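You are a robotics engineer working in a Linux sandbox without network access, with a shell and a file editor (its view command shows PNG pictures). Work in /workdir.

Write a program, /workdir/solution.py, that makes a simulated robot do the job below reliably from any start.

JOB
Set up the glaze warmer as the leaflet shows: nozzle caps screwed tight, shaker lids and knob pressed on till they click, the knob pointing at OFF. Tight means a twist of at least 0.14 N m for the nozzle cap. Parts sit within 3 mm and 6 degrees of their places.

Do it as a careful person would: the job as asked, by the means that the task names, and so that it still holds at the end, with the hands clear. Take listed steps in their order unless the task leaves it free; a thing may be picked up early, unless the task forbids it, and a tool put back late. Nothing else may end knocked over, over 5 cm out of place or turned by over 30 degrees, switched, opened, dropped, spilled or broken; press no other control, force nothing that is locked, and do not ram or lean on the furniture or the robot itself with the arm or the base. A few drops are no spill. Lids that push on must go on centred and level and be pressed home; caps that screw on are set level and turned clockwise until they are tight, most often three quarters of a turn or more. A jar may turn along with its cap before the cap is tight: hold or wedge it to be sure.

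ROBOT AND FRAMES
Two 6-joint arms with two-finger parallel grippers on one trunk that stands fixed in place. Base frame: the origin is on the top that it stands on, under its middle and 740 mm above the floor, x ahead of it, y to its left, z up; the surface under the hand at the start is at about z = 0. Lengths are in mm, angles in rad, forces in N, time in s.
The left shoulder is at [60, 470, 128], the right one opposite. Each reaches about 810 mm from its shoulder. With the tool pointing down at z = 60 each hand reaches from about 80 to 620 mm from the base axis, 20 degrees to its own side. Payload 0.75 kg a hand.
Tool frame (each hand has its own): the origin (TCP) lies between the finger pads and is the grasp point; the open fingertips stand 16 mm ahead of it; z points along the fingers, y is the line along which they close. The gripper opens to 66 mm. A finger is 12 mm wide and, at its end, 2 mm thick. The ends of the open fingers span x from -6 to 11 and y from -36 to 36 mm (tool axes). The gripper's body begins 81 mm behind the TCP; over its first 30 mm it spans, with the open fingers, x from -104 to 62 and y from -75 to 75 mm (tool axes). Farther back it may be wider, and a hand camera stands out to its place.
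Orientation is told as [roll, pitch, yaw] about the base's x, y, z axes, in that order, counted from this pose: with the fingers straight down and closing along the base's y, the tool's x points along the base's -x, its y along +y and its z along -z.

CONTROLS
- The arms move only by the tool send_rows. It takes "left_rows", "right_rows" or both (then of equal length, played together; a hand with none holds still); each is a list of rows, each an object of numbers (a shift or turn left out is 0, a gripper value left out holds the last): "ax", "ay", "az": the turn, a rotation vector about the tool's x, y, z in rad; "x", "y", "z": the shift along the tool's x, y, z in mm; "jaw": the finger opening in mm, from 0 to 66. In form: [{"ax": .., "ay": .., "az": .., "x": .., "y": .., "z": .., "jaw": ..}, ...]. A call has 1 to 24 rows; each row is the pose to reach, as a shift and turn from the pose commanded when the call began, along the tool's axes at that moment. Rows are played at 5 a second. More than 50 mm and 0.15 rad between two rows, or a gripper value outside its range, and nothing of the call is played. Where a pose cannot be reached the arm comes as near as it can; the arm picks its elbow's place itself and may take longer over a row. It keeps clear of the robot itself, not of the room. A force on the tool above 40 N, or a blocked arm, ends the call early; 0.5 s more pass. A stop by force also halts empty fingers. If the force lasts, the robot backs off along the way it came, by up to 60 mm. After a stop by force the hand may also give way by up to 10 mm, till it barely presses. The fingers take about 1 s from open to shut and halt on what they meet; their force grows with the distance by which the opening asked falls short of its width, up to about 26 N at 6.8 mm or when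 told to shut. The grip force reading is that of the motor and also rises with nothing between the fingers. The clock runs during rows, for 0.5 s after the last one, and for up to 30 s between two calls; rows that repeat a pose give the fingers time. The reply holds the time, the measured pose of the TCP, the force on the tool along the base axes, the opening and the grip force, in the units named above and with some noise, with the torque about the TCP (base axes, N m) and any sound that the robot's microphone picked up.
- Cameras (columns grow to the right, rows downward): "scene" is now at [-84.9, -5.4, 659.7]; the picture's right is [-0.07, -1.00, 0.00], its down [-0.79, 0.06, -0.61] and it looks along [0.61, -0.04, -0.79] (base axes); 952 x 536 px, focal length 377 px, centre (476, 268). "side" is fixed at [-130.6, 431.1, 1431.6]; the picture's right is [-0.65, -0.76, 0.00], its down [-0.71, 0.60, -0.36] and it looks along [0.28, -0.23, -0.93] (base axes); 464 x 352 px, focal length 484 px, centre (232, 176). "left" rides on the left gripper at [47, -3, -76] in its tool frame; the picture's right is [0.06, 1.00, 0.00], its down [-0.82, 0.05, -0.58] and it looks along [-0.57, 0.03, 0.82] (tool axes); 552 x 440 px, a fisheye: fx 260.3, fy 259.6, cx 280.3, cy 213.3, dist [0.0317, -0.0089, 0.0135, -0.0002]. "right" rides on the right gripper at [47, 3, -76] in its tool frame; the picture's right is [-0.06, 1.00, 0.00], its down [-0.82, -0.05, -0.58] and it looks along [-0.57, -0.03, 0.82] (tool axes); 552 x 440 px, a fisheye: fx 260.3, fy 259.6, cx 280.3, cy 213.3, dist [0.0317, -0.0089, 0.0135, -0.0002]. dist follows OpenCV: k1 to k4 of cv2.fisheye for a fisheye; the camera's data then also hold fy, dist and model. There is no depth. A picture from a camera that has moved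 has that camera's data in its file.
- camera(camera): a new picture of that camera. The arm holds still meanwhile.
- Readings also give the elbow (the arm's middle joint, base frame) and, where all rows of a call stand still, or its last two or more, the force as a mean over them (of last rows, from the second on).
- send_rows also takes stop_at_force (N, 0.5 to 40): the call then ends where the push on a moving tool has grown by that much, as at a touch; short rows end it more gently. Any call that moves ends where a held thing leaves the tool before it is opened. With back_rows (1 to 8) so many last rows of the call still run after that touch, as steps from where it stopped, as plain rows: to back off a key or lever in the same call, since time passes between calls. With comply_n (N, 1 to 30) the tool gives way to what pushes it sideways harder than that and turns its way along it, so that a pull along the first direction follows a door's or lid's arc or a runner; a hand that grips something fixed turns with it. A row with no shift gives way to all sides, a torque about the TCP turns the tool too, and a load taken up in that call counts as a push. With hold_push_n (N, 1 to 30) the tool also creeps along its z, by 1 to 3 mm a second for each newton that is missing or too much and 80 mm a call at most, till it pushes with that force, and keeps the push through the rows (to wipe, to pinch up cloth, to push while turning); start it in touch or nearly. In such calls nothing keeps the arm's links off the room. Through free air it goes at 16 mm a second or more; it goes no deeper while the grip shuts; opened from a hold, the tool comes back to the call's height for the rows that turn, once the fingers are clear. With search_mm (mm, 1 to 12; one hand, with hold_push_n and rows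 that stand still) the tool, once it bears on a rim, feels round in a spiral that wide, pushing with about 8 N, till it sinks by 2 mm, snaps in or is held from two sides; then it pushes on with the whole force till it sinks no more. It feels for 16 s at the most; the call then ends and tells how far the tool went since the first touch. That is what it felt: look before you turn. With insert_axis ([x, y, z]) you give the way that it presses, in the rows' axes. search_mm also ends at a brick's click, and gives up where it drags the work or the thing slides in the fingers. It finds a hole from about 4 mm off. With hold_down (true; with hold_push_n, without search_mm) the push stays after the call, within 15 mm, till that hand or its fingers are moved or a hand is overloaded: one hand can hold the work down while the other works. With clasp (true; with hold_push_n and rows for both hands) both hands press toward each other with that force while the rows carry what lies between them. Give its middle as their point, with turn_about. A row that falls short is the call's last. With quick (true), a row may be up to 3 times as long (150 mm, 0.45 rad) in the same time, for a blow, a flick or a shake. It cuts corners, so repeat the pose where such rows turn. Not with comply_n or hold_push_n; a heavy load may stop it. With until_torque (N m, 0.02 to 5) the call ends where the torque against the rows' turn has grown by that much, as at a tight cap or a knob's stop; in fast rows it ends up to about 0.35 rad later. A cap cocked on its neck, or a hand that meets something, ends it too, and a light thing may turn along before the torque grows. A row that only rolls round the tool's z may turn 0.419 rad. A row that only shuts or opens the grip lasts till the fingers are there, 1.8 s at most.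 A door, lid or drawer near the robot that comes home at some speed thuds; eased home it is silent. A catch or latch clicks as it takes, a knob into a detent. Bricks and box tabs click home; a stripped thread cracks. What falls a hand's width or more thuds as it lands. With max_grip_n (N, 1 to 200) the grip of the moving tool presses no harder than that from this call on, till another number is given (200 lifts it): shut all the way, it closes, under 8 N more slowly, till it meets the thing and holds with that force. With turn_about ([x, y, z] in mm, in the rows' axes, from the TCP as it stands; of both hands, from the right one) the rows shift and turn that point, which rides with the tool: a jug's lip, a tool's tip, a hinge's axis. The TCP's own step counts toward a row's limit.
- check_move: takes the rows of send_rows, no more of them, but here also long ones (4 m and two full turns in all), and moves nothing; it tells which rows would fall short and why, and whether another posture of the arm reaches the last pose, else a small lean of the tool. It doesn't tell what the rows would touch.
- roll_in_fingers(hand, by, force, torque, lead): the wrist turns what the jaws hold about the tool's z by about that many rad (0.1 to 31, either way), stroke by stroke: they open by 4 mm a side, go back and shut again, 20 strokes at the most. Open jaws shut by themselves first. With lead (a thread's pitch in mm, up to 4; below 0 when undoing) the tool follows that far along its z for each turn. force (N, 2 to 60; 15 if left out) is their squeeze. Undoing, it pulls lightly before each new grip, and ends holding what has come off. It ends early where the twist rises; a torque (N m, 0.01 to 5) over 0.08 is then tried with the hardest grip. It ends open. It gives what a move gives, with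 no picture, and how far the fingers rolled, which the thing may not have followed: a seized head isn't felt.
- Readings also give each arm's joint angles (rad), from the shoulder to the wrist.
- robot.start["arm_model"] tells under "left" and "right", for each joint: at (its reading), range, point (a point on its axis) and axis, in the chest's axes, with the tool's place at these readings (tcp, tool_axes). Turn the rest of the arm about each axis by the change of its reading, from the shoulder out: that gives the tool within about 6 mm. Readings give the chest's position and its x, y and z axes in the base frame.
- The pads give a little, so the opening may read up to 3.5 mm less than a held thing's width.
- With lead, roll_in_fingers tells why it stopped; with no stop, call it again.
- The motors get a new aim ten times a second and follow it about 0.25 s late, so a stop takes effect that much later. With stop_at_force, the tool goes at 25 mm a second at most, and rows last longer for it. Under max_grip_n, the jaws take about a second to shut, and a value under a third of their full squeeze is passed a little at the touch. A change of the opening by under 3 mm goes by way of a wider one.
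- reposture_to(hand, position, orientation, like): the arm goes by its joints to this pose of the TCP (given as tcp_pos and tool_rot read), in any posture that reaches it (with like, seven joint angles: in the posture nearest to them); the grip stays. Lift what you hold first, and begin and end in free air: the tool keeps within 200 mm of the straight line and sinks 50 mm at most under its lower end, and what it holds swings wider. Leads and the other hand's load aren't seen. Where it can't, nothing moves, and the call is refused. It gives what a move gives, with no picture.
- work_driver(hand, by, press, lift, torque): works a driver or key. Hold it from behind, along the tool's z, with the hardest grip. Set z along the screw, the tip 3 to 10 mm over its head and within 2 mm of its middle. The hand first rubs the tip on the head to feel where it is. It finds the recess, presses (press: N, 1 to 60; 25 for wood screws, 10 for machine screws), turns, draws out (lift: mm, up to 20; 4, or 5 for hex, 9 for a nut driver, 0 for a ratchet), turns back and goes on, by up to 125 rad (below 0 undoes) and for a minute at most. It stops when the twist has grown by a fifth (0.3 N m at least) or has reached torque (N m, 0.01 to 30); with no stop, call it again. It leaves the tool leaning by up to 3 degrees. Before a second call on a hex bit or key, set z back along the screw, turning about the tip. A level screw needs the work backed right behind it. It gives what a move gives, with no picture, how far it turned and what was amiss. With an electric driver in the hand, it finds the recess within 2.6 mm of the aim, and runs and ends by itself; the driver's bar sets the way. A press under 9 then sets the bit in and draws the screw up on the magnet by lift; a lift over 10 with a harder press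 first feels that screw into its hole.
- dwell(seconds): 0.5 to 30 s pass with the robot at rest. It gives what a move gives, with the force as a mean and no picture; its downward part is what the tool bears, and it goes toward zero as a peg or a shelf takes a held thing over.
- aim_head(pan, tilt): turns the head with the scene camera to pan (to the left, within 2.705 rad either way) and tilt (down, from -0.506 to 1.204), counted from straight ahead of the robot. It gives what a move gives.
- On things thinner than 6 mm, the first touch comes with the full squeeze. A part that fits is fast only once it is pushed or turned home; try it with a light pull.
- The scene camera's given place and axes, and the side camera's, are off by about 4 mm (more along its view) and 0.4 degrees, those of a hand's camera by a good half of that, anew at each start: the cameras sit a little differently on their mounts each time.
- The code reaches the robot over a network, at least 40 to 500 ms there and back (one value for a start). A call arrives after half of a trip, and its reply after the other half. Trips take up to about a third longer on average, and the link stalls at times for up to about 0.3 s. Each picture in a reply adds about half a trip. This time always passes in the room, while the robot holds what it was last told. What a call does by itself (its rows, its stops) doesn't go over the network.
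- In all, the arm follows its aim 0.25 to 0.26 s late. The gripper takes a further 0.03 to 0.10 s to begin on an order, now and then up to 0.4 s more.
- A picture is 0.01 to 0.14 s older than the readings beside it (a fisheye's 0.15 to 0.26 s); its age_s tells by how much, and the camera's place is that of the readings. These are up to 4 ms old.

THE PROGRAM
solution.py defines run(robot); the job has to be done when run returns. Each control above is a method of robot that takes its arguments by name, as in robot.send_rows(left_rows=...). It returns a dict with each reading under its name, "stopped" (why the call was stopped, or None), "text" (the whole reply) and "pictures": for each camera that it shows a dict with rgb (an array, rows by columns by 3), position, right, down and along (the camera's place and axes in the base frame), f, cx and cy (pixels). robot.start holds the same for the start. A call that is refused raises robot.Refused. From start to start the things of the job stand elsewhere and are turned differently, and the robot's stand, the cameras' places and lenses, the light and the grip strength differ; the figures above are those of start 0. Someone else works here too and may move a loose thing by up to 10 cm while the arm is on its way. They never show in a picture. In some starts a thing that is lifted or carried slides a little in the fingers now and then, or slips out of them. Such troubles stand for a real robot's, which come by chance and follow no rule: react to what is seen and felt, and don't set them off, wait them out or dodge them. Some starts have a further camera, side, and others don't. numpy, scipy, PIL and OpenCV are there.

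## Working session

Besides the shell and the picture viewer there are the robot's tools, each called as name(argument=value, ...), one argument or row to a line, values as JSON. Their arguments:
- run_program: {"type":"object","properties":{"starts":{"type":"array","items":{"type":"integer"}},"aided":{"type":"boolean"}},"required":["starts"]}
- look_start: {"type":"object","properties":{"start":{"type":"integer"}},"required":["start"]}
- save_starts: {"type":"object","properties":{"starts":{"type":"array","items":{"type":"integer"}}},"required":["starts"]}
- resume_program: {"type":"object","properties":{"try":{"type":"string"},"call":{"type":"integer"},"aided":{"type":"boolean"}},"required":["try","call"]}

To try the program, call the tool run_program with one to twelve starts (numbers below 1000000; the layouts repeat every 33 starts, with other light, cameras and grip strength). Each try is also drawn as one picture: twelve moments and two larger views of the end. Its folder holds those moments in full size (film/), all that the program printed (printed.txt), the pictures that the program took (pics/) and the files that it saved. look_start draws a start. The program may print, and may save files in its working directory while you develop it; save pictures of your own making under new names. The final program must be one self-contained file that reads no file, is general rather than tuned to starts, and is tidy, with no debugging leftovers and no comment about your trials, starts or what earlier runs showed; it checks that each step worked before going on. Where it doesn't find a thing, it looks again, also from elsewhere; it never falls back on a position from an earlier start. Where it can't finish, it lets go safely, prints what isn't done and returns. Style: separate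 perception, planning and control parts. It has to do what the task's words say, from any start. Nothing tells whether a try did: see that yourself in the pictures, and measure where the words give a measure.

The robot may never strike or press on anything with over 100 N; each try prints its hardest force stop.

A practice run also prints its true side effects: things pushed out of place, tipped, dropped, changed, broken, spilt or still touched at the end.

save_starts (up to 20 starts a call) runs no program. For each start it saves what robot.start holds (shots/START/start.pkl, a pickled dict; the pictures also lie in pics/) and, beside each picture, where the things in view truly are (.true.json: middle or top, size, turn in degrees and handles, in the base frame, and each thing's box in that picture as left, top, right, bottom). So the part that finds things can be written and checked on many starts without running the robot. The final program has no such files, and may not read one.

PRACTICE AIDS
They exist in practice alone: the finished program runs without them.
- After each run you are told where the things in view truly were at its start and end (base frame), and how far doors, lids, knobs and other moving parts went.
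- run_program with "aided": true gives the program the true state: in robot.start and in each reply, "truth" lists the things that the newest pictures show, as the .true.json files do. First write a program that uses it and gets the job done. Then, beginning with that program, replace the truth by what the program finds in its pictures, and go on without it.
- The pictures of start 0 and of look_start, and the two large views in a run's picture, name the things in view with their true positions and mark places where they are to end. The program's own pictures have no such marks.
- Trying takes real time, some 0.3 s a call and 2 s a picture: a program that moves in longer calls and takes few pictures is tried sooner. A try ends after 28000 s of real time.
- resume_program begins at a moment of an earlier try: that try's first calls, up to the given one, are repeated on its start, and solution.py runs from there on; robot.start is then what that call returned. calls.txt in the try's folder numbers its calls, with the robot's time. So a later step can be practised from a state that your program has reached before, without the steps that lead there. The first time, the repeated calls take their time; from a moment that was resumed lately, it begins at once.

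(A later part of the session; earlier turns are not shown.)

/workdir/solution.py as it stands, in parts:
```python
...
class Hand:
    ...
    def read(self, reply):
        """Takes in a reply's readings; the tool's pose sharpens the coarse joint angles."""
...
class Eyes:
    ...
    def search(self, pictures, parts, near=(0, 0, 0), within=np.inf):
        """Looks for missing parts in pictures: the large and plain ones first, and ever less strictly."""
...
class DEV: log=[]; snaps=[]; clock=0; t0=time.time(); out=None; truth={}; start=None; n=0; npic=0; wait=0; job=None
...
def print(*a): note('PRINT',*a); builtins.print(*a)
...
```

run_program(
  starts=[34,57,45,46,52,53,54,55,56,63,68,69],
  aided=true,
)

```text
start 34: the program ran to its end; ended at 1440 s after 706 calls; force stops 0; side effects: none; picture: runs/017_start34/film.png
truly, at the start (base frame, mm): water insert middle [549.0, 332.0, 53.0], turned 106.0 degrees; well plate middle [370.0, 265.0, 31.0], turned -90.0 degrees; chocolate glaze bottle middle [484.0, 119.0, 71.0], turned 169.0 degrees; strawberry glaze bottle middle [194.0, 425.0, 63.0], turned -99.0 degrees; pandan glaze bottle middle [137.0, 293.0, 21.0], turned -180.0 degrees; red sugar shaker middle [170.0, -251.0, 20.0], turned -90.0 degrees; yellow sugar shaker middle [290.0, -311.0, 42.0], turned 147.0 degrees; blue sugar shaker middle [190.0, -375.0, 30.0], turned -132.0 degrees; dial thermometer middle [463.0, -482.0, 10.0], turned 133.0 degrees; nozzle cap middle [408.0, -201.0, 33.0], turned -59.0 degrees; nozzle cap middle [444.0, -310.0, 33.0], turned 100.0 degrees; nozzle cap middle [401.0, -397.0, 33.0], turned -155.0 degrees; shaker lid middle [347.0, -225.0, 20.0], turned -90.0 degrees; shaker lid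 middle [361.0, -313.0, 20.0], turned 42.0 degrees; shaker lid middle [323.0, -447.0, 17.0], turned -21.0 degrees; heat knob middle [502.0, -214.0, 23.0], turned -175.0 degrees
truly, at the end (base frame, mm): water insert middle [367.0, -20.0, 77.0], turned 89.0 degrees; well plate middle [367.0, -20.0, 97.0], turned -91.0 degrees; chocolate glaze bottle middle [368.0, 55.0, 97.0], turned 179.0 degrees; strawberry glaze bottle middle [367.0, -5.0, 97.0], turned -1.0 degrees; pandan glaze bottle middle [367.0, -65.0, 97.0], turned 86.0 degrees; red sugar shaker middle [273.0, 77.0, 74.0], turned 172.0 degrees; yellow sugar shaker middle [271.0, 17.0, 74.0], turned -123.0 degrees; blue sugar shaker middle [271.0, -42.0, 74.0], turned -44.0 degrees; dial thermometer middle [366.0, -109.0, 87.0], turned -105.0 degrees; nozzle cap middle [368.0, 55.0, 165.0], turned -83.0 degrees; nozzle cap middle [367.0, -5.0, 165.0], turned 140.0 degrees; nozzle cap middle [367.0, -65.0, 165.0], turned 155.0 degrees; shaker lid middle [273.0, 77.0, 104.0], turned -75.0 degrees; shaker lid middle [271.0, 17.0, 104.0], turned 105.0 degrees; shaker lid middle [271.0, -42.0, 104.0], turned 115.0 degrees; heat knob middle [279.0, -112.0, 57.0], turned -90.0 degrees
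a pose was out of reach
the left arm finds no free way
a pose was out of reach
The glaze warmer is set up.
real 2890 waiting 2469 calls 706 pics 196 clock 1439.5

start 57: the program ran to its end; ended at 1263 s after 701 calls; force stops 0; side effects: none; picture: runs/017_start57/film.png
truly, at the start (base frame, mm): water insert middle [475.0, 265.0, 55.0], turned -90.0 degrees; well plate middle [370.0, 265.0, 31.0], turned -90.0 degrees; chocolate glaze bottle middle [110.0, 175.0, 21.0], turned 114.0 degrees; strawberry glaze bottle middle [184.0, 325.0, 59.0], turned 88.0 degrees; pandan glaze bottle middle [321.0, 501.0, 21.0], turned 6.0 degrees; red sugar shaker middle [284.0, -225.0, 42.0], turned 159.0 degrees; yellow sugar shaker middle [237.0, -300.0, 42.0], turned 64.0 degrees; blue sugar shaker middle [269.0, -434.0, 42.0], turned 170.0 degrees; dial thermometer middle [425.0, -437.0, 17.0], turned 56.0 degrees; nozzle cap middle [406.0, -236.0, 33.0], turned 137.0 degrees; nozzle cap middle [470.0, -306.0, 33.0], turned -90.0 degrees; nozzle cap middle [501.0, -400.0, 33.0], turned -33.0 degrees; shaker lid middle [347.0, -225.0, 20.0], turned -90.0 degrees; shaker lid middle [351.0, -337.0, 20.0], turned 104.0 degrees; shaker lid middle [372.0, -448.0, 17.0], turned -128.0 degrees; heat knob middle [586.0, -282.0, 11.0], turned 171.0 degrees
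truly, at the end (base frame, mm): water insert middle [366.0, -19.0, 77.0], turned -91.0 degrees; well plate middle [366.0, -20.0, 97.0], turned -91.0 degrees; chocolate glaze bottle middle [368.0, 55.0, 97.0], turned -2.0 degrees; strawberry glaze bottle middle [366.0, -5.0, 97.0], turned 178.0 degrees; pandan glaze bottle middle [365.0, -65.0, 97.0], turned 176.0 degrees; red sugar shaker middle [272.0, 80.0, 74.0], turned -169.0 degrees; yellow sugar shaker middle [271.0, 20.0, 74.0], turned 152.0 degrees; blue sugar shaker middle [270.0, -41.0, 74.0], turned -78.0 degrees; dial thermometer middle [364.0, -108.0, 87.0], turned -18.0 degrees; nozzle cap middle [368.0, 55.0, 165.0], turned 121.0 degrees; nozzle cap middle [366.0, -5.0, 165.0], turned -25.0 degrees; nozzle cap middle [365.0, -65.0, 165.0], turned 119.0 degrees; shaker lid middle [272.0, 80.0, 104.0], turned -60.0 degrees; shaker lid middle [271.0, 20.0, 104.0], turned -149.0 degrees; shaker lid middle [270.0, -41.0, 104.0], turned 40.0 degrees; heat knob middle [278.0, -111.0, 57.0], turned -90.0 degrees
the heat knob isn't where it was
The glaze warmer is set up.
real 2598 waiting 2188 calls 701 pics 196 clock 1262.8

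start 45: the program ran to its end; ended at 1630 s after 732 calls; force stops 0; side effects: none; picture: runs/017_start45/film.png
truly, at the start (base frame, mm): water insert middle [461.0, 453.0, 53.0], turned -162.0 degrees; well plate middle [270.0, 415.0, 31.0], turned -90.0 degrees; chocolate glaze bottle middle [191.0, 523.0, 71.0], turned -4.0 degrees; strawberry glaze bottle middle [142.0, 357.0, 71.0], turned -130.0 degrees; pandan glaze bottle middle [125.0, 672.0, 21.0], turned 169.0 degrees; red sugar shaker middle [180.0, -79.0, 42.0], turned 163.0 degrees; yellow sugar shaker middle [167.0, -153.0, 42.0], turned -90.0 degrees; blue sugar shaker middle [141.0, -257.0, 42.0], turned 175.0 degrees; dial thermometer middle [456.0, -227.0, 16.0], turned 89.0 degrees; nozzle cap middle [380.0, -51.0, 33.0], turned -166.0 degrees; nozzle cap middle [308.0, -180.0, 33.0], turned 17.0 degrees; nozzle cap middle [352.0, -265.0, 33.0], turned -59.0 degrees; shaker lid middle [289.0, -75.0, 20.0], turned -62.0 degrees; shaker lid middle [247.0, -153.0, 20.0], turned -90.0 degrees; shaker lid middle [234.0, -259.0, 20.0], turned 1.0 degrees; heat knob middle [493.0, -124.0, 11.0], turned -144.0 degrees
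truly, at the end (base frame, mm): water insert middle [269.0, 130.0, 77.0], turned 90.0 degrees; well plate middle [269.0, 129.0, 97.0], turned -90.0 degrees; chocolate glaze bottle middle [269.0, 205.0, 97.0], turned -90.0 degrees; strawberry glaze bottle middle [269.0, 145.0, 97.0], turned 179.0 degrees; pandan glaze bottle middle [268.0, 84.0, 97.0], turned -3.0 degrees; red sugar shaker middle [172.0, 229.0, 74.0], turned -91.0 degrees; yellow sugar shaker middle [172.0, 168.0, 74.0], turned -70.0 degrees; blue sugar shaker middle [172.0, 108.0, 74.0], turned -142.0 degrees; dial thermometer middle [268.0, 41.0, 87.0], turned -3.0 degrees; nozzle cap middle [269.0, 205.0, 165.0], turned -148.0 degrees; nozzle cap middle [269.0, 145.0, 165.0], turned -111.0 degrees; nozzle cap middle [268.0, 84.0, 165.0], turned 140.0 degrees; shaker lid middle [172.0, 229.0, 104.0], turned -128.0 degrees; shaker lid middle [172.0, 168.0, 104.0], turned 39.0 degrees; shaker lid middle [172.0, 108.0, 104.0], turned 85.0 degrees; heat knob middle [181.0, 38.0, 57.0], turned -90.0 degrees
the pandan bottle isn't where it was set down
a pose was out of reach
the shaker lid has slid in the fingers
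a pose was out of reach
a pose was out of reach
The glaze warmer is set up.
real 3187 waiting 2758 calls 732 pics 204 clock 1630.0

start 46: the program ran to its end; ended at 1404 s after 712 calls; force stops 0; side effects: none; picture: runs/017_start46/film.png
truly, at the start (base frame, mm): water insert middle [493.0, 426.0, 53.0], turned -81.0 degrees; well plate middle [320.0, 365.0, 31.0], turned -90.0 degrees; chocolate glaze bottle middle [142.0, 232.0, 59.0], turned 170.0 degrees; strawberry glaze bottle middle [195.0, 306.0, 71.0], turned -45.0 degrees; pandan glaze bottle middle [119.0, 9.0, 59.0], turned -95.0 degrees; red sugar shaker middle [217.0, -125.0, 42.0], turned -90.0 degrees; yellow sugar shaker middle [121.0, -233.0, 20.0], turned -90.0 degrees; blue sugar shaker middle [125.0, -330.0, 20.0], turned 93.0 degrees; dial thermometer middle [245.0, -323.0, 22.0], turned -109.0 degrees; nozzle cap middle [403.0, -153.0, 33.0], turned 88.0 degrees; nozzle cap middle [375.0, -203.0, 33.0], turned -90.0 degrees; nozzle cap middle [341.0, -271.0, 33.0], turned -99.0 degrees; shaker lid middle [308.0, -100.0, 20.0], turned -123.0 degrees; shaker lid middle [297.0, -203.0, 20.0], turned -90.0 degrees; shaker lid middle [278.0, -263.0, 20.0], turned -8.0 degrees; heat knob middle [493.0, -179.0, 17.0], turned 113.0 degrees
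truly, at the end (base frame, mm): water insert middle [318.0, 79.0, 77.0], turned -90.0 degrees; well plate middle [318.0, 79.0, 97.0], turned -91.0 degrees; chocolate glaze bottle middle [319.0, 154.0, 97.0], turned 180.0 degrees; strawberry glaze bottle middle [319.0, 94.0, 97.0], turned -92.0 degrees; pandan glaze bottle middle [318.0, 34.0, 97.0], turned -93.0 degrees; red sugar shaker middle [222.0, 177.0, 74.0], turned -68.0 degrees; yellow sugar shaker middle [222.0, 118.0, 74.0], turned 57.0 degrees; blue sugar shaker middle [221.0, 57.0, 74.0], turned -83.0 degrees; dial thermometer middle [318.0, -9.0, 87.0], turned 178.0 degrees; nozzle cap middle [319.0, 154.0, 165.0], turned -160.0 degrees; nozzle cap middle [319.0, 94.0, 165.0], turned -140.0 degrees; nozzle cap middle [318.0, 34.0, 165.0], turned -61.0 degrees; shaker lid middle [222.0, 177.0, 104.0], turned -150.0 degrees; shaker lid middle [222.0, 118.0, 104.0], turned 90.0 degrees; shaker lid middle [221.0, 57.0, 104.0], turned 47.0 degrees; heat knob middle [230.0, -12.0, 57.0], turned -90.0 degrees
The glaze warmer is set up.
real 2819 waiting 2391 calls 712 pics 195 clock 1404.0

start 52: the program ran to its end; ended at 1347 s after 685 calls; force stops 0; side effects: none; picture: runs/017_start52/film.png
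truly, at the start (base frame, mm): water insert middle [519.0, 345.0, 55.0], turned -66.0 degrees; well plate middle [370.0, 265.0, 31.0], turned -90.0 degrees; chocolate glaze bottle middle [271.0, 371.0, 71.0], turned -19.0 degrees; strawberry glaze bottle middle [105.0, 225.0, 21.0], turned -131.0 degrees; pandan glaze bottle middle [179.0, 320.0, 59.0], turned -146.0 degrees; red sugar shaker middle [156.0, -284.0, 20.0], turned -89.0 degrees; yellow sugar shaker middle [267.0, -303.0, 42.0], turned -90.0 degrees; blue sugar shaker middle [185.0, -417.0, 30.0], turned 118.0 degrees; dial thermometer middle [564.0, -424.0, 10.0], turned -180.0 degrees; nozzle cap middle [406.0, -209.0, 33.0], turned 15.0 degrees; nozzle cap middle [439.0, -358.0, 33.0], turned -89.0 degrees; nozzle cap middle [403.0, -458.0, 26.0], turned 123.0 degrees; shaker lid middle [288.0, -197.0, 20.0], turned 96.0 degrees; shaker lid middle [347.0, -303.0, 20.0], turned -90.0 degrees; shaker lid middle [330.0, -394.0, 20.0], turned -124.0 degrees; heat knob middle [541.0, -264.0, 17.0], turned 103.0 degrees
truly, at the end (base frame, mm): water insert middle [366.0, -20.0, 77.0], turned -91.0 degrees; well plate middle [366.0, -20.0, 97.0], turned -91.0 degrees; chocolate glaze bottle middle [367.0, 55.0, 97.0], turned -92.0 degrees; strawberry glaze bottle middle [366.0, -5.0, 97.0], turned 178.0 degrees; pandan glaze bottle middle [365.0, -65.0, 97.0], turned -92.0 degrees; red sugar shaker middle [271.0, 79.0, 74.0], turned 173.0 degrees; yellow sugar shaker middle [270.0, 20.0, 74.0], turned -13.0 degrees; blue sugar shaker middle [269.0, -41.0, 74.0], turned -152.0 degrees; dial thermometer middle [364.0, -108.0, 87.0], turned 46.0 degrees; nozzle cap middle [367.0, 55.0, 165.0], turned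 -2.0 degrees; nozzle cap middle [366.0, -5.0, 165.0], turned -53.0 degrees; nozzle cap middle [365.0, -65.0, 165.0], turned -83.0 degrees; shaker lid middle [271.0, 79.0, 104.0], turned 100.0 degrees; shaker lid middle [270.0, 20.0, 104.0], turned -16.0 degrees; shaker lid middle [269.0, -41.0, 104.0], turned -119.0 degrees; heat knob middle [277.0, -110.0, 57.0], turned -91.0 degrees
The glaze warmer is set up.
real 2726 waiting 2335 calls 685 pics 195 clock 1347.3

start 53: the program ran to its end; ended at 1392 s after 757 calls; force stops 0; side effects: none; picture: runs/017_start53/film.png
truly, at the start (base frame, mm): water insert middle [516.0, 430.0, 55.0], turned 110.0 degrees; well plate middle [370.0, 365.0, 31.0], turned -90.0 degrees; chocolate glaze bottle middle [200.0, 582.0, 21.0], turned 41.0 degrees; strawberry glaze bottle middle [224.0, 362.0, 71.0], turned 90.0 degrees; pandan glaze bottle middle [179.0, 53.0, 59.0], turned 144.0 degrees; red sugar shaker middle [185.0, -134.0, 30.0], turned -107.0 degrees; yellow sugar shaker middle [169.0, -257.0, 30.0], turned 147.0 degrees; blue sugar shaker middle [260.0, -379.0, 30.0], turned 31.0 degrees; dial thermometer middle [328.0, -368.0, 10.0], turned 101.0 degrees; nozzle cap middle [419.0, -111.0, 33.0], turned 11.0 degrees; nozzle cap middle [425.0, -203.0, 33.0], turned -90.0 degrees; nozzle cap middle [442.0, -359.0, 21.0], turned 40.0 degrees; shaker lid middle [334.0, -106.0, 20.0], turned -54.0 degrees; shaker lid middle [332.0, -183.0, 20.0], turned 93.0 degrees; shaker lid middle [328.0, -314.0, 20.0], turned -94.0 degrees; heat knob middle [494.0, -151.0, 23.0], turned -90.0 degrees
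truly, at the end (base frame, mm): water insert middle [368.0, 81.0, 77.0], turned 89.0 degrees; well plate middle [367.0, 81.0, 97.0], turned -91.0 degrees; chocolate glaze bottle middle [368.0, 156.0, 97.0], turned 179.0 degrees; strawberry glaze bottle middle [368.0, 96.0, 97.0], turned -1.0 degrees; pandan glaze bottle middle [367.0, 36.0, 97.0], turned -93.0 degrees; red sugar shaker middle [272.0, 179.0, 74.0], turned -73.0 degrees; yellow sugar shaker middle [273.0, 118.0, 74.0], turned -147.0 degrees; blue sugar shaker middle [272.0, 58.0, 74.0], turned 124.0 degrees; dial thermometer middle [367.0, -7.0, 87.0], turned 36.0 degrees; nozzle cap middle [368.0, 156.0, 165.0], turned 80.0 degrees; nozzle cap middle [368.0, 96.0, 165.0], turned -25.0 degrees; nozzle cap middle [367.0, 36.0, 165.0], turned 5.0 degrees; shaker lid middle [272.0, 179.0, 104.0], turned -44.0 degrees; shaker lid middle [273.0, 118.0, 104.0], turned 154.0 degrees; shaker lid middle [272.0, 58.0, 104.0], turned -74.0 degrees; heat knob middle [279.0, -12.0, 57.0], turned -90.0 degrees
The glaze warmer is set up.
real 2798 waiting 2403 calls 757 pics 202 clock 1391.8

start 54: the program ran to its end; ended at 1373 s after 674 calls; force stops 0; side effects: none; picture: runs/017_start54/film.png
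truly, at the start (base frame, mm): water insert middle [469.0, 420.0, 55.0], turned 128.0 degrees; well plate middle [320.0, 365.0, 31.0], turned -90.0 degrees; chocolate glaze bottle middle [121.0, 195.0, 59.0], turned -61.0 degrees; strawberry glaze bottle middle [141.0, 111.0, 59.0], turned -96.0 degrees; pandan glaze bottle middle [132.0, 277.0, 59.0], turned 156.0 degrees; red sugar shaker middle [217.0, -188.0, 42.0], turned 9.0 degrees; yellow sugar shaker middle [143.0, -231.0, 30.0], turned 35.0 degrees; blue sugar shaker middle [242.0, -332.0, 42.0], turned 84.0 degrees; dial thermometer middle [395.0, -375.0, 10.0], turned 143.0 degrees; nozzle cap middle [375.0, -125.0, 33.0], turned -90.0 degrees; nozzle cap middle [349.0, -209.0, 33.0], turned 179.0 degrees; nozzle cap middle [375.0, -281.0, 33.0], turned -90.0 degrees; shaker lid middle [296.0, -109.0, 20.0], turned -98.0 degrees; shaker lid middle [297.0, -203.0, 20.0], turned -90.0 degrees; shaker lid middle [307.0, -316.0, 20.0], turned 48.0 degrees; heat knob middle [397.0, -37.0, 23.0], turned 180.0 degrees
truly, at the end (base frame, mm): water insert middle [316.0, 81.0, 77.0], turned 89.0 degrees; well plate middle [316.0, 80.0, 97.0], turned -91.0 degrees; chocolate glaze bottle middle [318.0, 155.0, 97.0], turned -92.0 degrees; strawberry glaze bottle middle [316.0, 95.0, 97.0], turned -92.0 degrees; pandan glaze bottle middle [315.0, 35.0, 97.0], turned 176.0 degrees; red sugar shaker middle [222.0, 180.0, 74.0], turned -10.0 degrees; yellow sugar shaker middle [221.0, 120.0, 74.0], turned 38.0 degrees; blue sugar shaker middle [220.0, 60.0, 74.0], turned 137.0 degrees; dial thermometer middle [315.0, -8.0, 87.0], turned -28.0 degrees; nozzle cap middle [318.0, 155.0, 165.0], turned -4.0 degrees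; nozzle cap middle [316.0, 95.0, 165.0], turned 1.0 degrees; nozzle cap middle [315.0, 35.0, 165.0], turned -56.0 degrees; shaker lid middle [222.0, 180.0, 104.0], turned -118.0 degrees; shaker lid middle [221.0, 120.0, 104.0], turned -62.0 degrees; shaker lid middle [220.0, 60.0, 104.0], turned -97.0 degrees; heat knob middle [227.0, -10.0, 57.0], turned -92.0 degrees
a pose was out of reach
a pose was out of reach
The glaze warmer is set up.
real 2755 waiting 2380 calls 674 pics 194 clock 1372.5

start 55: the program ran to its end; ended at 1573 s after 799 calls; force stops 0; side effects: none; picture: runs/017_start55/film.png
truly, at the start (base frame, mm): water insert middle [475.0, 365.0, 55.0], turned -90.0 degrees; well plate middle [370.0, 365.0, 31.0], turned -90.0 degrees; chocolate glaze bottle middle [154.0, -60.0, 21.0], turned 120.0 degrees; strawberry glaze bottle middle [185.0, 298.0, 59.0], turned -108.0 degrees; pandan glaze bottle middle [103.0, -145.0, 59.0], turned 161.0 degrees; red sugar shaker middle [239.0, -108.0, 42.0], turned -124.0 degrees; yellow sugar shaker middle [171.0, -197.0, 20.0], turned 90.0 degrees; blue sugar shaker middle [166.0, -266.0, 20.0], turned -92.0 degrees; dial thermometer middle [521.0, -304.0, 20.0], turned 69.0 degrees; nozzle cap middle [423.0, -108.0, 33.0], turned -6.0 degrees; nozzle cap middle [449.0, -196.0, 33.0], turned -18.0 degrees; nozzle cap middle [391.0, -358.0, 21.0], turned -112.0 degrees; shaker lid middle [337.0, -125.0, 20.0], turned -1.0 degrees; shaker lid middle [347.0, -203.0, 20.0], turned -90.0 degrees; shaker lid middle [330.0, -323.0, 20.0], turned 9.0 degrees; heat knob middle [513.0, -177.0, 23.0], turned 159.0 degrees
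truly, at the end (base frame, mm): water insert middle [366.0, 81.0, 77.0], turned -91.0 degrees; well plate middle [366.0, 80.0, 97.0], turned -91.0 degrees; chocolate glaze bottle middle [367.0, 156.0, 97.0], turned -1.0 degrees; strawberry glaze bottle middle [366.0, 96.0, 97.0], turned 179.0 degrees; pandan glaze bottle middle [365.0, 35.0, 97.0], turned 176.0 degrees; red sugar shaker middle [271.0, 181.0, 74.0], turned -107.0 degrees; yellow sugar shaker middle [271.0, 120.0, 74.0], turned 35.0 degrees; blue sugar shaker middle [270.0, 59.0, 74.0], turned -109.0 degrees; dial thermometer middle [364.0, -9.0, 87.0], turned 123.0 degrees; nozzle cap middle [367.0, 156.0, 165.0], turned 36.0 degrees; nozzle cap middle [366.0, 96.0, 165.0], turned 47.0 degrees; nozzle cap middle [365.0, 35.0, 165.0], turned 66.0 degrees; shaker lid middle [271.0, 181.0, 104.0], turned -15.0 degrees; shaker lid middle [271.0, 120.0, 104.0], turned -10.0 degrees; shaker lid middle [270.0, 59.0, 104.0], turned 27.0 degrees; heat knob middle [277.0, -10.0, 57.0], turned -90.0 degrees
The glaze warmer is set up.
real 3138 waiting 2667 calls 799 pics 213 clock 1572.4

start 56: the program ran to its end; ended at 1392 s after 720 calls; force stops 0; side effects: none; picture: runs/017_start56/film.png
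truly, at the start (base frame, mm): water insert middle [509.0, 373.0, 51.0], turned -105.0 degrees; well plate middle [320.0, 315.0, 31.0], turned -90.0 degrees; chocolate glaze bottle middle [357.0, 575.0, 21.0], turned 147.0 degrees; strawberry glaze bottle middle [434.0, 88.0, 71.0], turned -76.0 degrees; pandan glaze bottle middle [57.0, 214.0, 21.0], turned -30.0 degrees; red sugar shaker middle [113.0, -162.0, 20.0], turned -90.0 degrees; yellow sugar shaker middle [194.0, -244.0, 42.0], turned 110.0 degrees; blue sugar shaker middle [220.0, -381.0, 42.0], turned 80.0 degrees; dial thermometer middle [380.0, -434.0, 10.0], turned -20.0 degrees; nozzle cap middle [407.0, -148.0, 33.0], turned -12.0 degrees; nozzle cap middle [385.0, -231.0, 33.0], turned 39.0 degrees; nozzle cap middle [371.0, -353.0, 33.0], turned -87.0 degrees; shaker lid middle [297.0, -175.0, 20.0], turned -90.0 degrees; shaker lid middle [289.0, -287.0, 20.0], turned 113.0 degrees; shaker lid middle [308.0, -400.0, 16.0], turned 9.0 degrees; heat knob middle [444.0, -200.0, 23.0], turned -90.0 degrees
truly, at the end (base frame, mm): water insert middle [318.0, 29.0, 77.0], turned -91.0 degrees; well plate middle [318.0, 29.0, 97.0], turned -91.0 degrees; chocolate glaze bottle middle [319.0, 104.0, 97.0], turned 179.0 degrees; strawberry glaze bottle middle [318.0, 44.0, 97.0], turned -91.0 degrees; pandan glaze bottle middle [317.0, -16.0, 97.0], turned -3.0 degrees; red sugar shaker middle [222.0, 127.0, 74.0], turned -88.0 degrees; yellow sugar shaker middle [222.0, 67.0, 74.0], turned 112.0 degrees; blue sugar shaker middle [222.0, 7.0, 74.0], turned 176.0 degrees; dial thermometer middle [317.0, -60.0, 87.0], turned -149.0 degrees; nozzle cap middle [319.0, 104.0, 165.0], turned -64.0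 degrees; nozzle cap middle [318.0, 44.0, 165.0], turned 67.0 degrees; nozzle cap middle [317.0, -16.0, 165.0], turned -48.0 degrees; shaker lid middle [222.0, 127.0, 104.0], turned -127.0 degrees; shaker lid middle [222.0, 67.0, 104.0], turned 133.0 degrees; shaker lid middle [222.0, 7.0, 104.0], turned 174.0 degrees; heat knob middle [230.0, -62.0, 57.0], turned -91.0 degrees
The glaze warmer is set up.
real 2817 waiting 2415 calls 720 pics 190 clock 1391.7

start 63: the program ran to its end; ended at 1293 s after 614 calls; force stops 0; side effects: none; picture: runs/017_start63/film.png
truly, at the start (base frame, mm): water insert middle [498.0, 371.0, 53.0], turned -43.0 degrees; well plate middle [320.0, 315.0, 31.0], turned -90.0 degrees; chocolate glaze bottle middle [142.0, 181.0, 59.0], turned -159.0 degrees; strawberry glaze bottle middle [406.0, 79.0, 71.0], turned 71.0 degrees; pandan glaze bottle middle [201.0, 492.0, 59.0], turned 155.0 degrees; red sugar shaker middle [217.0, -175.0, 42.0], turned -90.0 degrees; yellow sugar shaker middle [136.0, -268.0, 30.0], turned 134.0 degrees; blue sugar shaker middle [244.0, -412.0, 30.0], turned 1.0 degrees; dial thermometer middle [518.0, -253.0, 10.0], turned -166.0 degrees; nozzle cap middle [354.0, -165.0, 33.0], turned -11.0 degrees; nozzle cap middle [355.0, -283.0, 33.0], turned 89.0 degrees; nozzle cap middle [385.0, -382.0, 33.0], turned 76.0 degrees; shaker lid middle [281.0, -193.0, 20.0], turned 83.0 degrees; shaker lid middle [297.0, -253.0, 20.0], turned -90.0 degrees; shaker lid middle [297.0, -331.0, 20.0], turned -90.0 degrees; heat knob middle [446.0, -170.0, 23.0], turned -152.0 degrees
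truly, at the end (base frame, mm): water insert middle [317.0, 29.0, 77.0], turned -91.0 degrees; well plate middle [317.0, 29.0, 97.0], turned -91.0 degrees; chocolate glaze bottle middle [318.0, 104.0, 97.0], turned 179.0 degrees; strawberry glaze bottle middle [317.0, 44.0, 97.0], turned -2.0 degrees; pandan glaze bottle middle [317.0, -16.0, 97.0], turned -94.0 degrees; red sugar shaker middle [222.0, 127.0, 74.0], turned -119.0 degrees; yellow sugar shaker middle [222.0, 67.0, 74.0], turned 58.0 degrees; blue sugar shaker middle [222.0, 8.0, 74.0], turned 105.0 degrees; dial thermometer middle [317.0, -60.0, 87.0], turned 63.0 degrees; nozzle cap middle [318.0, 104.0, 165.0], turned -50.0 degrees; nozzle cap middle [317.0, 44.0, 165.0], turned 86.0 degrees; nozzle cap middle [317.0, -16.0, 165.0], turned 119.0 degrees; shaker lid middle [222.0, 127.0, 104.0], turned 41.0 degrees; shaker lid middle [222.0, 67.0, 104.0], turned -96.0 degrees; shaker lid middle [222.0, 8.0, 104.0], turned -21.0 degrees; heat knob middle [229.0, -62.0, 57.0], turned -91.0 degrees
The glaze warmer is set up.
real 2563 waiting 2214 calls 614 pics 177 clock 1293.3

start 68: the program ran to its end; ended at 1405 s after 697 calls; force stops 0; side effects: none; picture: runs/017_start68/film.png
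truly, at the start (base frame, mm): water insert middle [475.0, 365.0, 55.0], turned -90.0 degrees; well plate middle [370.0, 365.0, 31.0], turned -90.0 degrees; chocolate glaze bottle middle [463.0, 171.0, 71.0], turned -2.0 degrees; strawberry glaze bottle middle [176.0, 350.0, 59.0], turned 149.0 degrees; pandan glaze bottle middle [270.0, 335.0, 71.0], turned 176.0 degrees; red sugar shaker middle [169.0, -103.0, 20.0], turned 90.0 degrees; yellow sugar shaker middle [260.0, -180.0, 42.0], turned 6.0 degrees; blue sugar shaker middle [229.0, -398.0, 20.0], turned 177.0 degrees; dial thermometer middle [186.0, -354.0, 10.0], turned 148.0 degrees; nozzle cap middle [425.0, -125.0, 33.0], turned -90.0 degrees; nozzle cap middle [404.0, -221.0, 33.0], turned -123.0 degrees; nozzle cap middle [425.0, -320.0, 33.0], turned 113.0 degrees; shaker lid middle [347.0, -125.0, 20.0], turned -90.0 degrees; shaker lid middle [347.0, -203.0, 20.0], turned -90.0 degrees; shaker lid middle [347.0, -281.0, 20.0], turned -90.0 degrees; heat knob middle [501.0, -72.0, 23.0], turned 29.0 degrees
truly, at the end (base frame, mm): water insert middle [366.0, 80.0, 77.0], turned -91.0 degrees; well plate middle [367.0, 80.0, 97.0], turned -91.0 degrees; chocolate glaze bottle middle [367.0, 155.0, 97.0], turned -1.0 degrees; strawberry glaze bottle middle [367.0, 95.0, 97.0], turned 88.0 degrees; pandan glaze bottle middle [365.0, 35.0, 97.0], turned 90.0 degrees; red sugar shaker middle [271.0, 179.0, 74.0], turned 77.0 degrees; yellow sugar shaker middle [271.0, 119.0, 74.0], turned -4.0 degrees; blue sugar shaker middle [271.0, 60.0, 74.0], turned 44.0 degrees; dial thermometer middle [366.0, -8.0, 87.0], turned -102.0 degrees; nozzle cap middle [367.0, 155.0, 165.0], turned -18.0 degrees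; nozzle cap middle [367.0, 95.0, 165.0], turned -141.0 degrees; nozzle cap middle [365.0, 35.0, 165.0], turned 113.0 degrees; shaker lid middle [271.0, 179.0, 104.0], turned -10.0 degrees; shaker lid middle [271.0, 119.0, 104.0], turned -105.0 degrees; shaker lid middle [271.0, 60.0, 104.0], turned -65.0 degrees; heat knob middle [277.0, -10.0, 57.0], turned -90.0 degrees
stopped in row 8 (left hand): the held thing left the tool; the commanded pose is now the measured one
The glaze warmer is set up.
real 2859 waiting 2440 calls 697 pics 203 clock 1404.5

start 69: the program ran to its end; ended at 1372 s after 722 calls; force stops 0; side effects: none; picture: runs/017_start69/film.png
truly, at the start (base frame, mm): water insert middle [537.0, 434.0, 54.0], turned 29.0 degrees; well plate middle [370.0, 365.0, 31.0], turned -90.0 degrees; chocolate glaze bottle middle [152.0, 343.0, 21.0], turned 117.0 degrees; strawberry glaze bottle middle [248.0, 595.0, 21.0], turned -178.0 degrees; pandan glaze bottle middle [291.0, 401.0, 71.0], turned -15.0 degrees; red sugar shaker middle [182.0, -130.0, 30.0], turned 47.0 degrees; yellow sugar shaker middle [282.0, -178.0, 42.0], turned 45.0 degrees; blue sugar shaker middle [193.0, -221.0, 30.0], turned -61.0 degrees; dial thermometer middle [168.0, -328.0, 10.0], turned -25.0 degrees; nozzle cap middle [430.0, -92.0, 33.0], turned -73.0 degrees; nozzle cap middle [415.0, -190.0, 33.0], turned -18.0 degrees; nozzle cap middle [425.0, -281.0, 33.0], turned -90.0 degrees; shaker lid middle [347.0, -125.0, 20.0], turned -90.0 degrees; shaker lid middle [347.0, -203.0, 20.0], turned -90.0 degrees; shaker lid middle [347.0, -281.0, 20.0], turned -90.0 degrees; heat knob middle [477.0, -159.0, 23.0], turned -25.0 degrees
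truly, at the end (base frame, mm): water insert middle [367.0, 81.0, 77.0], turned -91.0 degrees; well plate middle [367.0, 81.0, 97.0], turned -91.0 degrees; chocolate glaze bottle middle [368.0, 156.0, 97.0], turned 89.0 degrees; strawberry glaze bottle middle [367.0, 96.0, 97.0], turned -91.0 degrees; pandan glaze bottle middle [366.0, 36.0, 97.0], turned -93.0 degrees; red sugar shaker middle [271.0, 178.0, 74.0], turned 70.0 degrees; yellow sugar shaker middle [272.0, 118.0, 74.0], turned 29.0 degrees; blue sugar shaker middle [271.0, 58.0, 74.0], turned -72.0 degrees; dial thermometer middle [367.0, -8.0, 87.0], turned 107.0 degrees; nozzle cap middle [368.0, 156.0, 165.0], turned -33.0 degrees; nozzle cap middle [367.0, 96.0, 165.0], turned -27.0 degrees; nozzle cap middle [366.0, 36.0, 165.0], turned -108.0 degrees; shaker lid middle [271.0, 178.0, 104.0], turned -28.0 degrees; shaker lid middle [272.0, 118.0, 104.0], turned -107.0 degrees; shaker lid middle [271.0, 58.0, 104.0], turned -65.0 degrees; heat knob middle [279.0, -12.0, 57.0], turned -90.0 degrees
The glaze warmer is set up.
real 2790 waiting 2370 calls 722 pics 202 clock 1372.0
```

```bash
cd /workdir; for f in runs/017_*/notes.txt; do echo $(basename $(dirname $f)) $(grep -h " TIGHT" $f | awk '{print $4"/"$5}') snaps $(grep -c "heard: snap" $f) pops $(grep -c "pop" $f) thud $(grep -c thud $f); done; grep -h "TEXT" runs/017_*/notes.txt | sed -E 's/^[0-9]+ [0-9]+ //; s/-?[0-9.]+/N/g' | cut -c1-170 | sort | uniq -c | sort -rn | head -20; grep -E "PRINT|PLAN" runs/017_start34/notes.txt | cut -c1-150 | head -20
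```

```text
017_start34 12.74/0.33 12.64/0.31 12.90/0.28 snaps 4 pops 0 thud 0
017_start45 12.89/0.35 12.60/0.31 12.81/0.27 snaps 4 pops 0 thud 0
017_start46 12.74/0.28 12.66/0.27 12.81/0.39 snaps 4 pops 0 thud 0
017_start52 12.97/0.30 12.82/0.27 12.88/0.27 snaps 4 pops 0 thud 0
017_start53 13.18/0.43 12.81/0.38 12.80/0.29 snaps 4 pops 0 thud 0
017_start54 12.96/0.37 12.66/0.32 12.66/0.30 snaps 4 pops 0 thud 0
017_start55 12.87/0.42 12.63/0.31 12.80/0.37 snaps 4 pops 0 thud 0
017_start56 12.87/0.37 12.97/0.28 13.55/0.42 snaps 4 pops 0 thud 0
017_start57 12.82/0.41 12.88/0.27 12.64/0.31 snaps 4 pops 0 thud 0
017_start63 12.66/0.29 12.64/0.29 12.76/0.47 snaps 4 pops 0 thud 0
017_start68 12.77/0.44 12.72/0.44 12.83/0.35 snaps 4 pops 0 thud 0
017_start69 12.88/0.31 12.81/0.30 13.07/0.32 snaps 4 pops 0 thud 0
     48 TEXT send_rows heard: snap
      4 TEXT send_rows right hand out of reach, approached as far as the arm can: row N (row N: the arm can't take that pose from this posture; short by N mm and N rad)
      2 TEXT send_rows left hand out of reach, approached as far as the arm can: row N (row N: the arm can't take that pose from this posture; short by N mm and N rad)
      1 TEXT send_rows left hand out of reach, approached as far as the arm can: row N (row N: the arm would meet the robot's body; short by N mm and N rad)
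24 44 PLAN water insert left final cost 1.3 lean 13 12 [548.8 326.2  52.3]
46 113 PLAN well plate left final cost 4.8 lean 0 0 [365.3 259.3  31.3]
68 154 PLAN thermometer right final cost 3.0 lean 39 38 [ 458.1 -488.2    9.6]
96 208 PLAN chocolate bottle left final cost 0.4 lean 0 0 [480.0 113.2  71.3]
126 259 PLAN strawberry bottle left final cost 7.0 lean 11 15 [189.4 418.7  64.8]
150 305 PLAN pandan bottle left [130.0  80.0   0.0] cost 12.2 lean 30 60 [132.7 285.6  21.0]
154 323 PRINT a pose was out of reach
154 323 PLAN pandan bottle left [130.0 -80.0   0.0] cost 14.5 lean 33 60 [132.5 286.7  21.0]
154 323 PRINT easing out
157 351 PRINT the left arm finds no free way
157 351 PLAN pandan bottle left [130.0 -80.0   0.0] cost 15.8 lean 33 60 [132.5 286.7  21.0]
172 389 PLAN pandan bottle right final cost 0.1 lean 0 0 [134.4 -82.0  59.0]
197 440 PLAN nozzle cap right final cost 5.8 lean 30 30 [ 403.1 -206.7   33.0]
215 474 PLAN cap of the chocolate bottle left final cost 0 lean 0
301 648 PLAN nozzle cap right final cost 2.4 lean 15 15 [ 438.4 -317.5   33.1]
321 685 PLAN cap of the strawberry bottle right final cost 0 lean 12
412 859 PLAN nozzle cap right final cost 1.0 lean 0 0 [ 396.4 -403.0   33.3]
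427 887 PLAN cap of the pandan bottle right final cost 0 lean 0
511 1058 PLAN red shaker right [170.0 220.0   0.0] cost 9.0 lean 45 45 [ 165.2 -256.1   20.3]
525 1091 PLAN red shaker left final cost 0.0 lean 0 0 [165.1 220.3  30.1]
```

View /workdir/runs/017_start45/film.png

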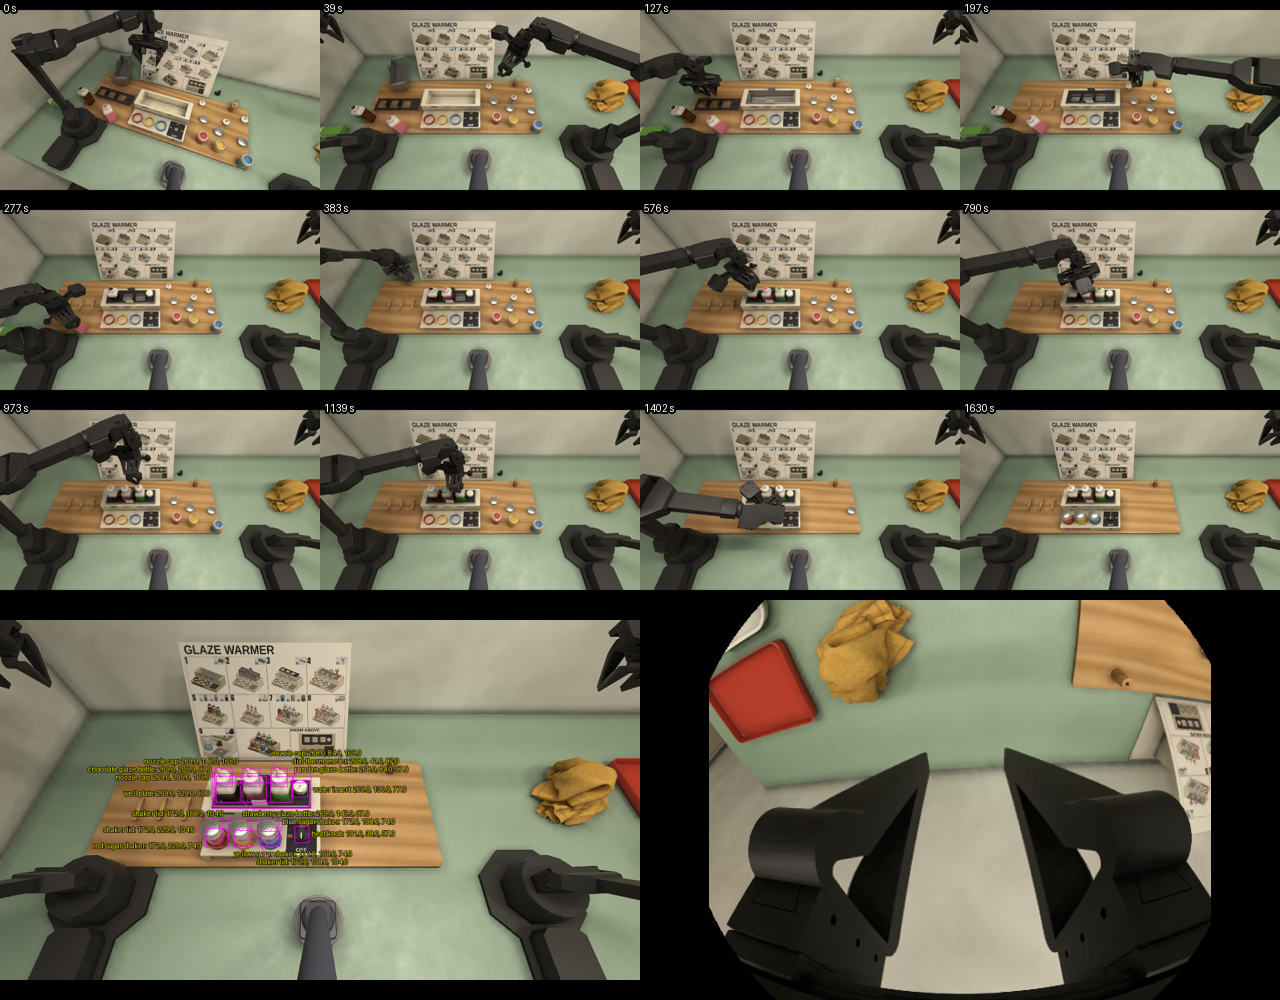

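```bash
cd /workdir && python3 dev/make.py && cat > dev/lint.py <<'E'
import ast,re,collections
s=open('/workdir/solution.py').read(); t=ast.parse(s)
words=collections.Counter()
for n in ast.walk(t):
    if isinstance(n,ast.Name) and isinstance(n.ctx,ast.Load): words[n.id]+=1
    if isinstance(n,ast.Attribute) and isinstance(n.ctx,ast.Load): words[n.attr]+=1
for n in ast.walk(t):
    if isinstance(n,(ast.FunctionDef,ast.ClassDef)) and not words[n.name] and not n.name.startswith('__'): print('unused def',n.name,n.lineno)
    if isinstance(n,ast.Name) and isinstance(n.ctx,ast.Store) and not words[n.id] and n.id!='_': print('unused name',n.id,n.lineno)
    if isinstance(n,ast.Attribute) and isinstance(n.ctx,ast.Store) and not words[n.attr]: print('unused attr',n.attr,n.lineno)
    if isinstance(n,ast.alias) and not words[n.asname or n.name]: print('unused import',n.name)
    if isinstance(n,ast.FunctionDef):
        used={m.id for m in ast.walk(n) if isinstance(m,ast.Name) and isinstance(m.ctx,ast.Load)}
        for a in n.args.args:
            if a.arg not in used and a.arg!='self': print('unused arg',n.name,a.arg)
        if n.args.args and n.args.args[0].arg=='self' and 'self' not in used: print('no self use',n.name)
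        for m in ast.walk(n):
            if isinstance(m,ast.Name) and isinstance(m.ctx,ast.Store) and m.id not in used and m.id!='_': print('unused local',n.name,m.id)
L=s.split('\n'); print(len(L),'lines; >120:',sum(len(l)>120 for l in L),'>130:',sum(len(l)>130 for l in L))
print('trailing ws',sum(l!=l.rstrip() for l in L),'triple blanks',s.count('\n\n\n\n'))
for i,l in enumerate(L):
    if re.search(r'start \d|trial|\btry \d|DEV|note\(|truth|open\(|TODO',l): print('??',i+1,l)
E
python3 dev/lint.py; awk 'length>120{print FILENAME":"FNR": "length}' src/*.py | wc -l; sed -n 60,300p src/a_geometry.py
```

```text
2832 lines
no self use _in_view
2832 lines; >120: 45 >130: 5
trailing ws 0 triple blanks 2
55


def inverse(frame):
    return pose(frame[:3, :3].T, -frame[:3, :3].T @ frame[:3, 3])


def carry(frame, points):
    """Points given in a frame (or in each of a stack of frames), expressed in the outer frame."""
    turned = np.asarray(points) @ np.swapaxes(frame[..., :3, :3], -1, -2)
    return turned + (frame[..., :3, 3] if np.ndim(points) == 1 else frame[..., None, :3, 3])


def shifted(frame, shift):
    return pose(frame[..., :3, :3], frame[..., :3, 3] + shift)


def turned_about(frame, vector, point):
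    rotation = turn(vector)
    return pose(rotation, point - rotation @ point) @ frame


def twisted(frame, twist):
    return pose(turn(twist[..., :3]) @ frame[..., :3, :3], frame[..., :3, 3] + twist[..., 3:])


def twist_between(start, end):
    return np.r_[turn_vector(end[:3, :3] @ start[:3, :3].T), end[:3, 3] - start[:3, 3]]


def length(vectors):
    return np.sqrt(np.einsum("...i,...i->...", vectors, vectors))


def unit(vectors):
    vectors = np.asarray(vectors, float)
    return vectors / np.maximum(length(vectors), 1e-12)[..., None]


def cross(a, b):
    return np.stack([a[..., 1] * b[..., 2] - a[..., 2] * b[..., 1],
                     a[..., 2] * b[..., 0] - a[..., 0] * b[..., 2],
                     a[..., 0] * b[..., 1] - a[..., 1] * b[..., 0]], axis=-1)


def swing(start, end):
    """The shortest rotation vector that takes one direction to another."""
    axis = cross(start, end)
    return unit(axis) * np.arctan2(length(axis), start @ end)


def wrapped(angle, period=2 * np.pi):
    return (angle + period / 2) % period - period / 2


def tilt_of(frame):
    return float(np.arccos(np.clip(frame[2, 2], -1, 1)))


def heading(vector):
    return float(np.arctan2(vector[1], vector[0]))


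def lever(arm):
    """Maps a twist about one point to the same motion as a twist about the point `arm` further on."""
    result = np.eye(6)
    result[3:, :3] = cross(np.eye(3), np.asarray(arm, float)).T
    return result


def spread(turns, shifts):
    """The covariance of a twist with these standard deviations."""
    return np.diag(np.r_[np.broadcast_to(turns, 3), np.broadcast_to(shifts, 3)] ** 2.0)


def lattice(*axes):
    return np.stack(np.meshgrid(*axes, indexing="ij"), axis=-1).reshape(-1, len(axes)).astype(float)


class Solid:
    """A surface of flat convex faces, with sample points along its edges."""

    def __init__(self, faces, materials, pitch=3.0):
        faces = np.asarray(faces, float)
        normals = cross(faces[:, 2] - faces[:, 0], faces[:, 3] - faces[:, 1])
        real = length(normals) > 1e-6
        self.faces, self.normals = faces[real], unit(normals[real])
        self.materials = np.broadcast_to(materials, len(faces))[real]
        self.corners = np.unique(self.faces.reshape(-1, 3).round(3), axis=0)
        self.centre = (self.corners.min(0) + self.corners.max(0)) / 2
        self.radius = length(self.corners - self.centre).max()
        self._sample_edges(pitch)

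    def _sample_edges(self, pitch):
        neighbours = {}
        for index, face in enumerate((self.faces.round(3) + 0.0).tolist()):
            for a, b in zip(face, face[1:] + face[:1]):
                if a != b:
                    neighbours.setdefault(tuple(sorted((tuple(a), tuple(b)))), []).append(index)
        rows = []
        for (a, b), pair in neighbours.items():
            first, second = self.normals[pair[0]], self.normals[pair[-1]]
            drawn = len(pair) == 1 or first @ second < 0.6 or self.materials[pair[0]] != self.materials[pair[-1]]
            if drawn or first @ second < 0.9999:
                span = np.subtract(b, a)
                count = int(np.ceil(length(span) / pitch))
                rows += [[*(a + span * (k + 0.5) / count), *(span / count), *first, *second, drawn]
                         for k in range(count)]
        rows = np.array(rows)
        self.points, self.spans = rows[:, 0:3], rows[:, 3:6]
        self.sides, self.drawn = rows[:, 6:12].reshape(-1, 2, 3), rows[:, 12] > 0

    def outline(self, eye):
        """Middles and spans of the edge pieces that show as lines from `eye`, hidden or not."""
        facing = np.einsum("nij,nj->ni", self.sides, eye - self.points) > 0
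        shown = (facing[:, 0] != facing[:, 1]) | (facing[:, 0] & self.drawn)
        return self.points[shown], self.spans[shown]

    def cast(self, eye, rays, depth, material):
        """Lowers `depth` and sets `material` for the unit rays from `eye` that meet this solid first."""
        middle = self.centre - eye
        reach = middle @ middle - self.radius ** 2
        near = np.flatnonzero(rays @ middle > np.sqrt(reach)) if reach > 0 else np.arange(len(rays))
        if not len(near):
            return
        height = np.einsum("ij,ij->i", self.faces[:, 0] - eye, self.normals)
        front = np.flatnonzero(height < -1e-6)
        faces = self.faces[front] - eye
        walls = unit(cross(faces, np.roll(faces, -1, axis=1))).astype(np.float32)
        bundle = rays[near].astype(np.float32)
        inside = bundle @ walls[:, 0].T <= 1e-6
        for side in (1, 2, 3):
            inside &= bundle @ walls[:, side].T <= 1e-6
        ray, face = np.divmod(np.flatnonzero(inside), max(len(front), 1))
        ray, face = near[ray], front[face]
        distance = height[face] / np.minimum(np.einsum("ij,ij->i", rays[ray], self.normals[face]), -1e-9)
        order = np.argsort(-distance)
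        order = order[distance[order] < depth[ray[order]]]
        depth[ray[order]] = distance[order]
        material[ray[order]] = self.materials[face[order]]


def lathe(profile, at=(0, 0, 0), steps=7, pitch=3.0):
    """A solid round the z axis.  A profile row is (radius, z, material of the band that follows),
    and may add the half lengths of straight sides along x and y, which make a rounded rectangle."""
    angles = (np.arange(4)[:, None] + np.linspace(0, 1, steps + 1)).ravel() * np.pi / 2
    circle = np.c_[np.cos(angles), np.sin(angles)]
    quadrant = np.repeat([[1, 1], [-1, 1], [-1, -1], [1, -1]], steps + 1, axis=0)
    rings = np.array([np.c_[row[0] * circle + quadrant * (row[3:] or (0, 0)), np.full(len(angles), row[1])]
                      for row in profile]) + at
    ahead = np.roll(rings, -1, axis=1)
    faces = np.stack([rings[:-1], ahead[:-1], ahead[1:], rings[1:]], axis=2)
    return Solid(faces.reshape(-1, 4, 3), np.repeat([row[2] for row in profile[:-1]], len(angles)), pitch)


def arc(radius, z, size, first, last, *rest):
    """Profile rows for a lathe round the point (radius, z), from one angle to another in degrees."""
    return [(radius + size * np.cos(angle * DEG), z + size * np.sin(angle * DEG), *rest)
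            for angle in range(first, last + 1, 45)]


def blocks(boxes, material, pitch=3.0):
    """A solid made by adding (1) and cutting (0) boxes in turn: (fill, x0, x1, y0, y1, z0, z1)."""
    boxes = np.array(boxes, float).round(3)
    cuts = [np.unique(boxes[:, 1 + 2 * axis:3 + 2 * axis]) for axis in range(3)]
    full = np.zeros([len(c) + 1 for c in cuts], int)
    for box in boxes:
        full[tuple(slice(*(np.searchsorted(c, box[1 + 2 * k:3 + 2 * k]) + 1)) for k, c in enumerate(cuts))] = box[0]
    faces = []
    for axis in range(3):
        u, v = (axis + 1) % 3, (axis + 2) % 3
        change = np.diff(full, axis=axis)
        for cell in np.argwhere(change):
            face = np.full((4, 3), cuts[axis][cell[axis]])
            face[:, u] = cuts[u][cell[u] - np.array([1, 0, 0, 1])]
            face[:, v] = cuts[v][cell[v] - np.array([1, 1, 0, 0])]
            faces.append(face if change[tuple(cell)] < 0 else face[::-1])
    return Solid(faces, material, pitch)


def hull(points, material, pitch=3.0):
    """The convex solid round some points."""
    shell = ConvexHull(points)
    faces = shell.points[shell.simplices[:, [0, 1, 2, 2]]]
    inward = np.einsum("ij,ij->i", cross(faces[:, 1] - faces[:, 0], faces[:, 2] - faces[:, 0]),
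                       shell.equations[:, :3]) < 0
    faces[inward] = faces[inward, ::-1]
    return Solid(faces, material, pitch)


def patch(x0, x1, y0, y1, z, material, pitch=3.0):
    """A painted rectangle that faces up."""
    return Solid([[(x0, y0, z), (x1, y0, z), (x1, y1, z), (x0, y1, z)]], material, pitch)


def farthest_apart(points, count):
    chosen, distance = [0], np.inf
    for _ in range(min(count, len(points)) - 1):
        distance = np.minimum(distance, length(points - points[chosen[-1]]))
        chosen.append(distance.argmax())
    return points[chosen]


def footprint_distance(points, box):
    """Signed distance in x and y of points from a rounded box (x0, x1, y0, y1, z0, z1, corner radius)."""
    x = abs(points[..., 0] - (box[0] + box[1]) / 2) - ((box[1] - box[0]) / 2 - box[6])
    y = abs(points[..., 1] - (box[2] + box[3]) / 2) - ((box[3] - box[2]) / 2 - box[6])
    return np.sqrt(np.maximum(x, 0) ** 2 + np.maximum(y, 0) ** 2) + np.minimum(np.maximum(x, y), 0) - box[6]


def box_distance(points, box):
    """Signed distance of points from a rounded box."""
    side = footprint_distance(points, box)
    level = abs(points[..., 2] - (box[4] + box[5]) / 2) - (box[5] - box[4]) / 2
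    return np.sqrt(np.maximum(side, 0) ** 2 + np.maximum(level, 0) ** 2) + np.minimum(np.maximum(side, level), 0)


@dataclass(eq=False)
class Body:
    """Solids at a pose that is known up to the covariance `doubt` of a twist."""
    solids: list
    pose: np.ndarray
    doubt: np.ndarray = field(default_factory=lambda: spread(1e-4, 1e-2))

    def outline(self, eye):
        local = carry(inverse(self.pose), eye)
        points, spans = zip(*(solid.outline(local) for solid in self.solids))
        return carry(self.pose, np.vstack(points)), np.vstack(spans) @ self.pose[:3, :3].T


def cast(bodies, eye, rays):
    """How far unit rays from `eye` get, and which material they meet (-1 for none)."""
    depth, material = np.full(len(rays), np.inf), np.full(len(rays), -1)
    for body in bodies:
        local_eye, local_rays = carry(inverse(body.pose), eye), rays @ body.pose[:3, :3]
        for solid in body.solids:
            solid.cast(local_eye, local_rays, depth, material)
    return depth, material
```

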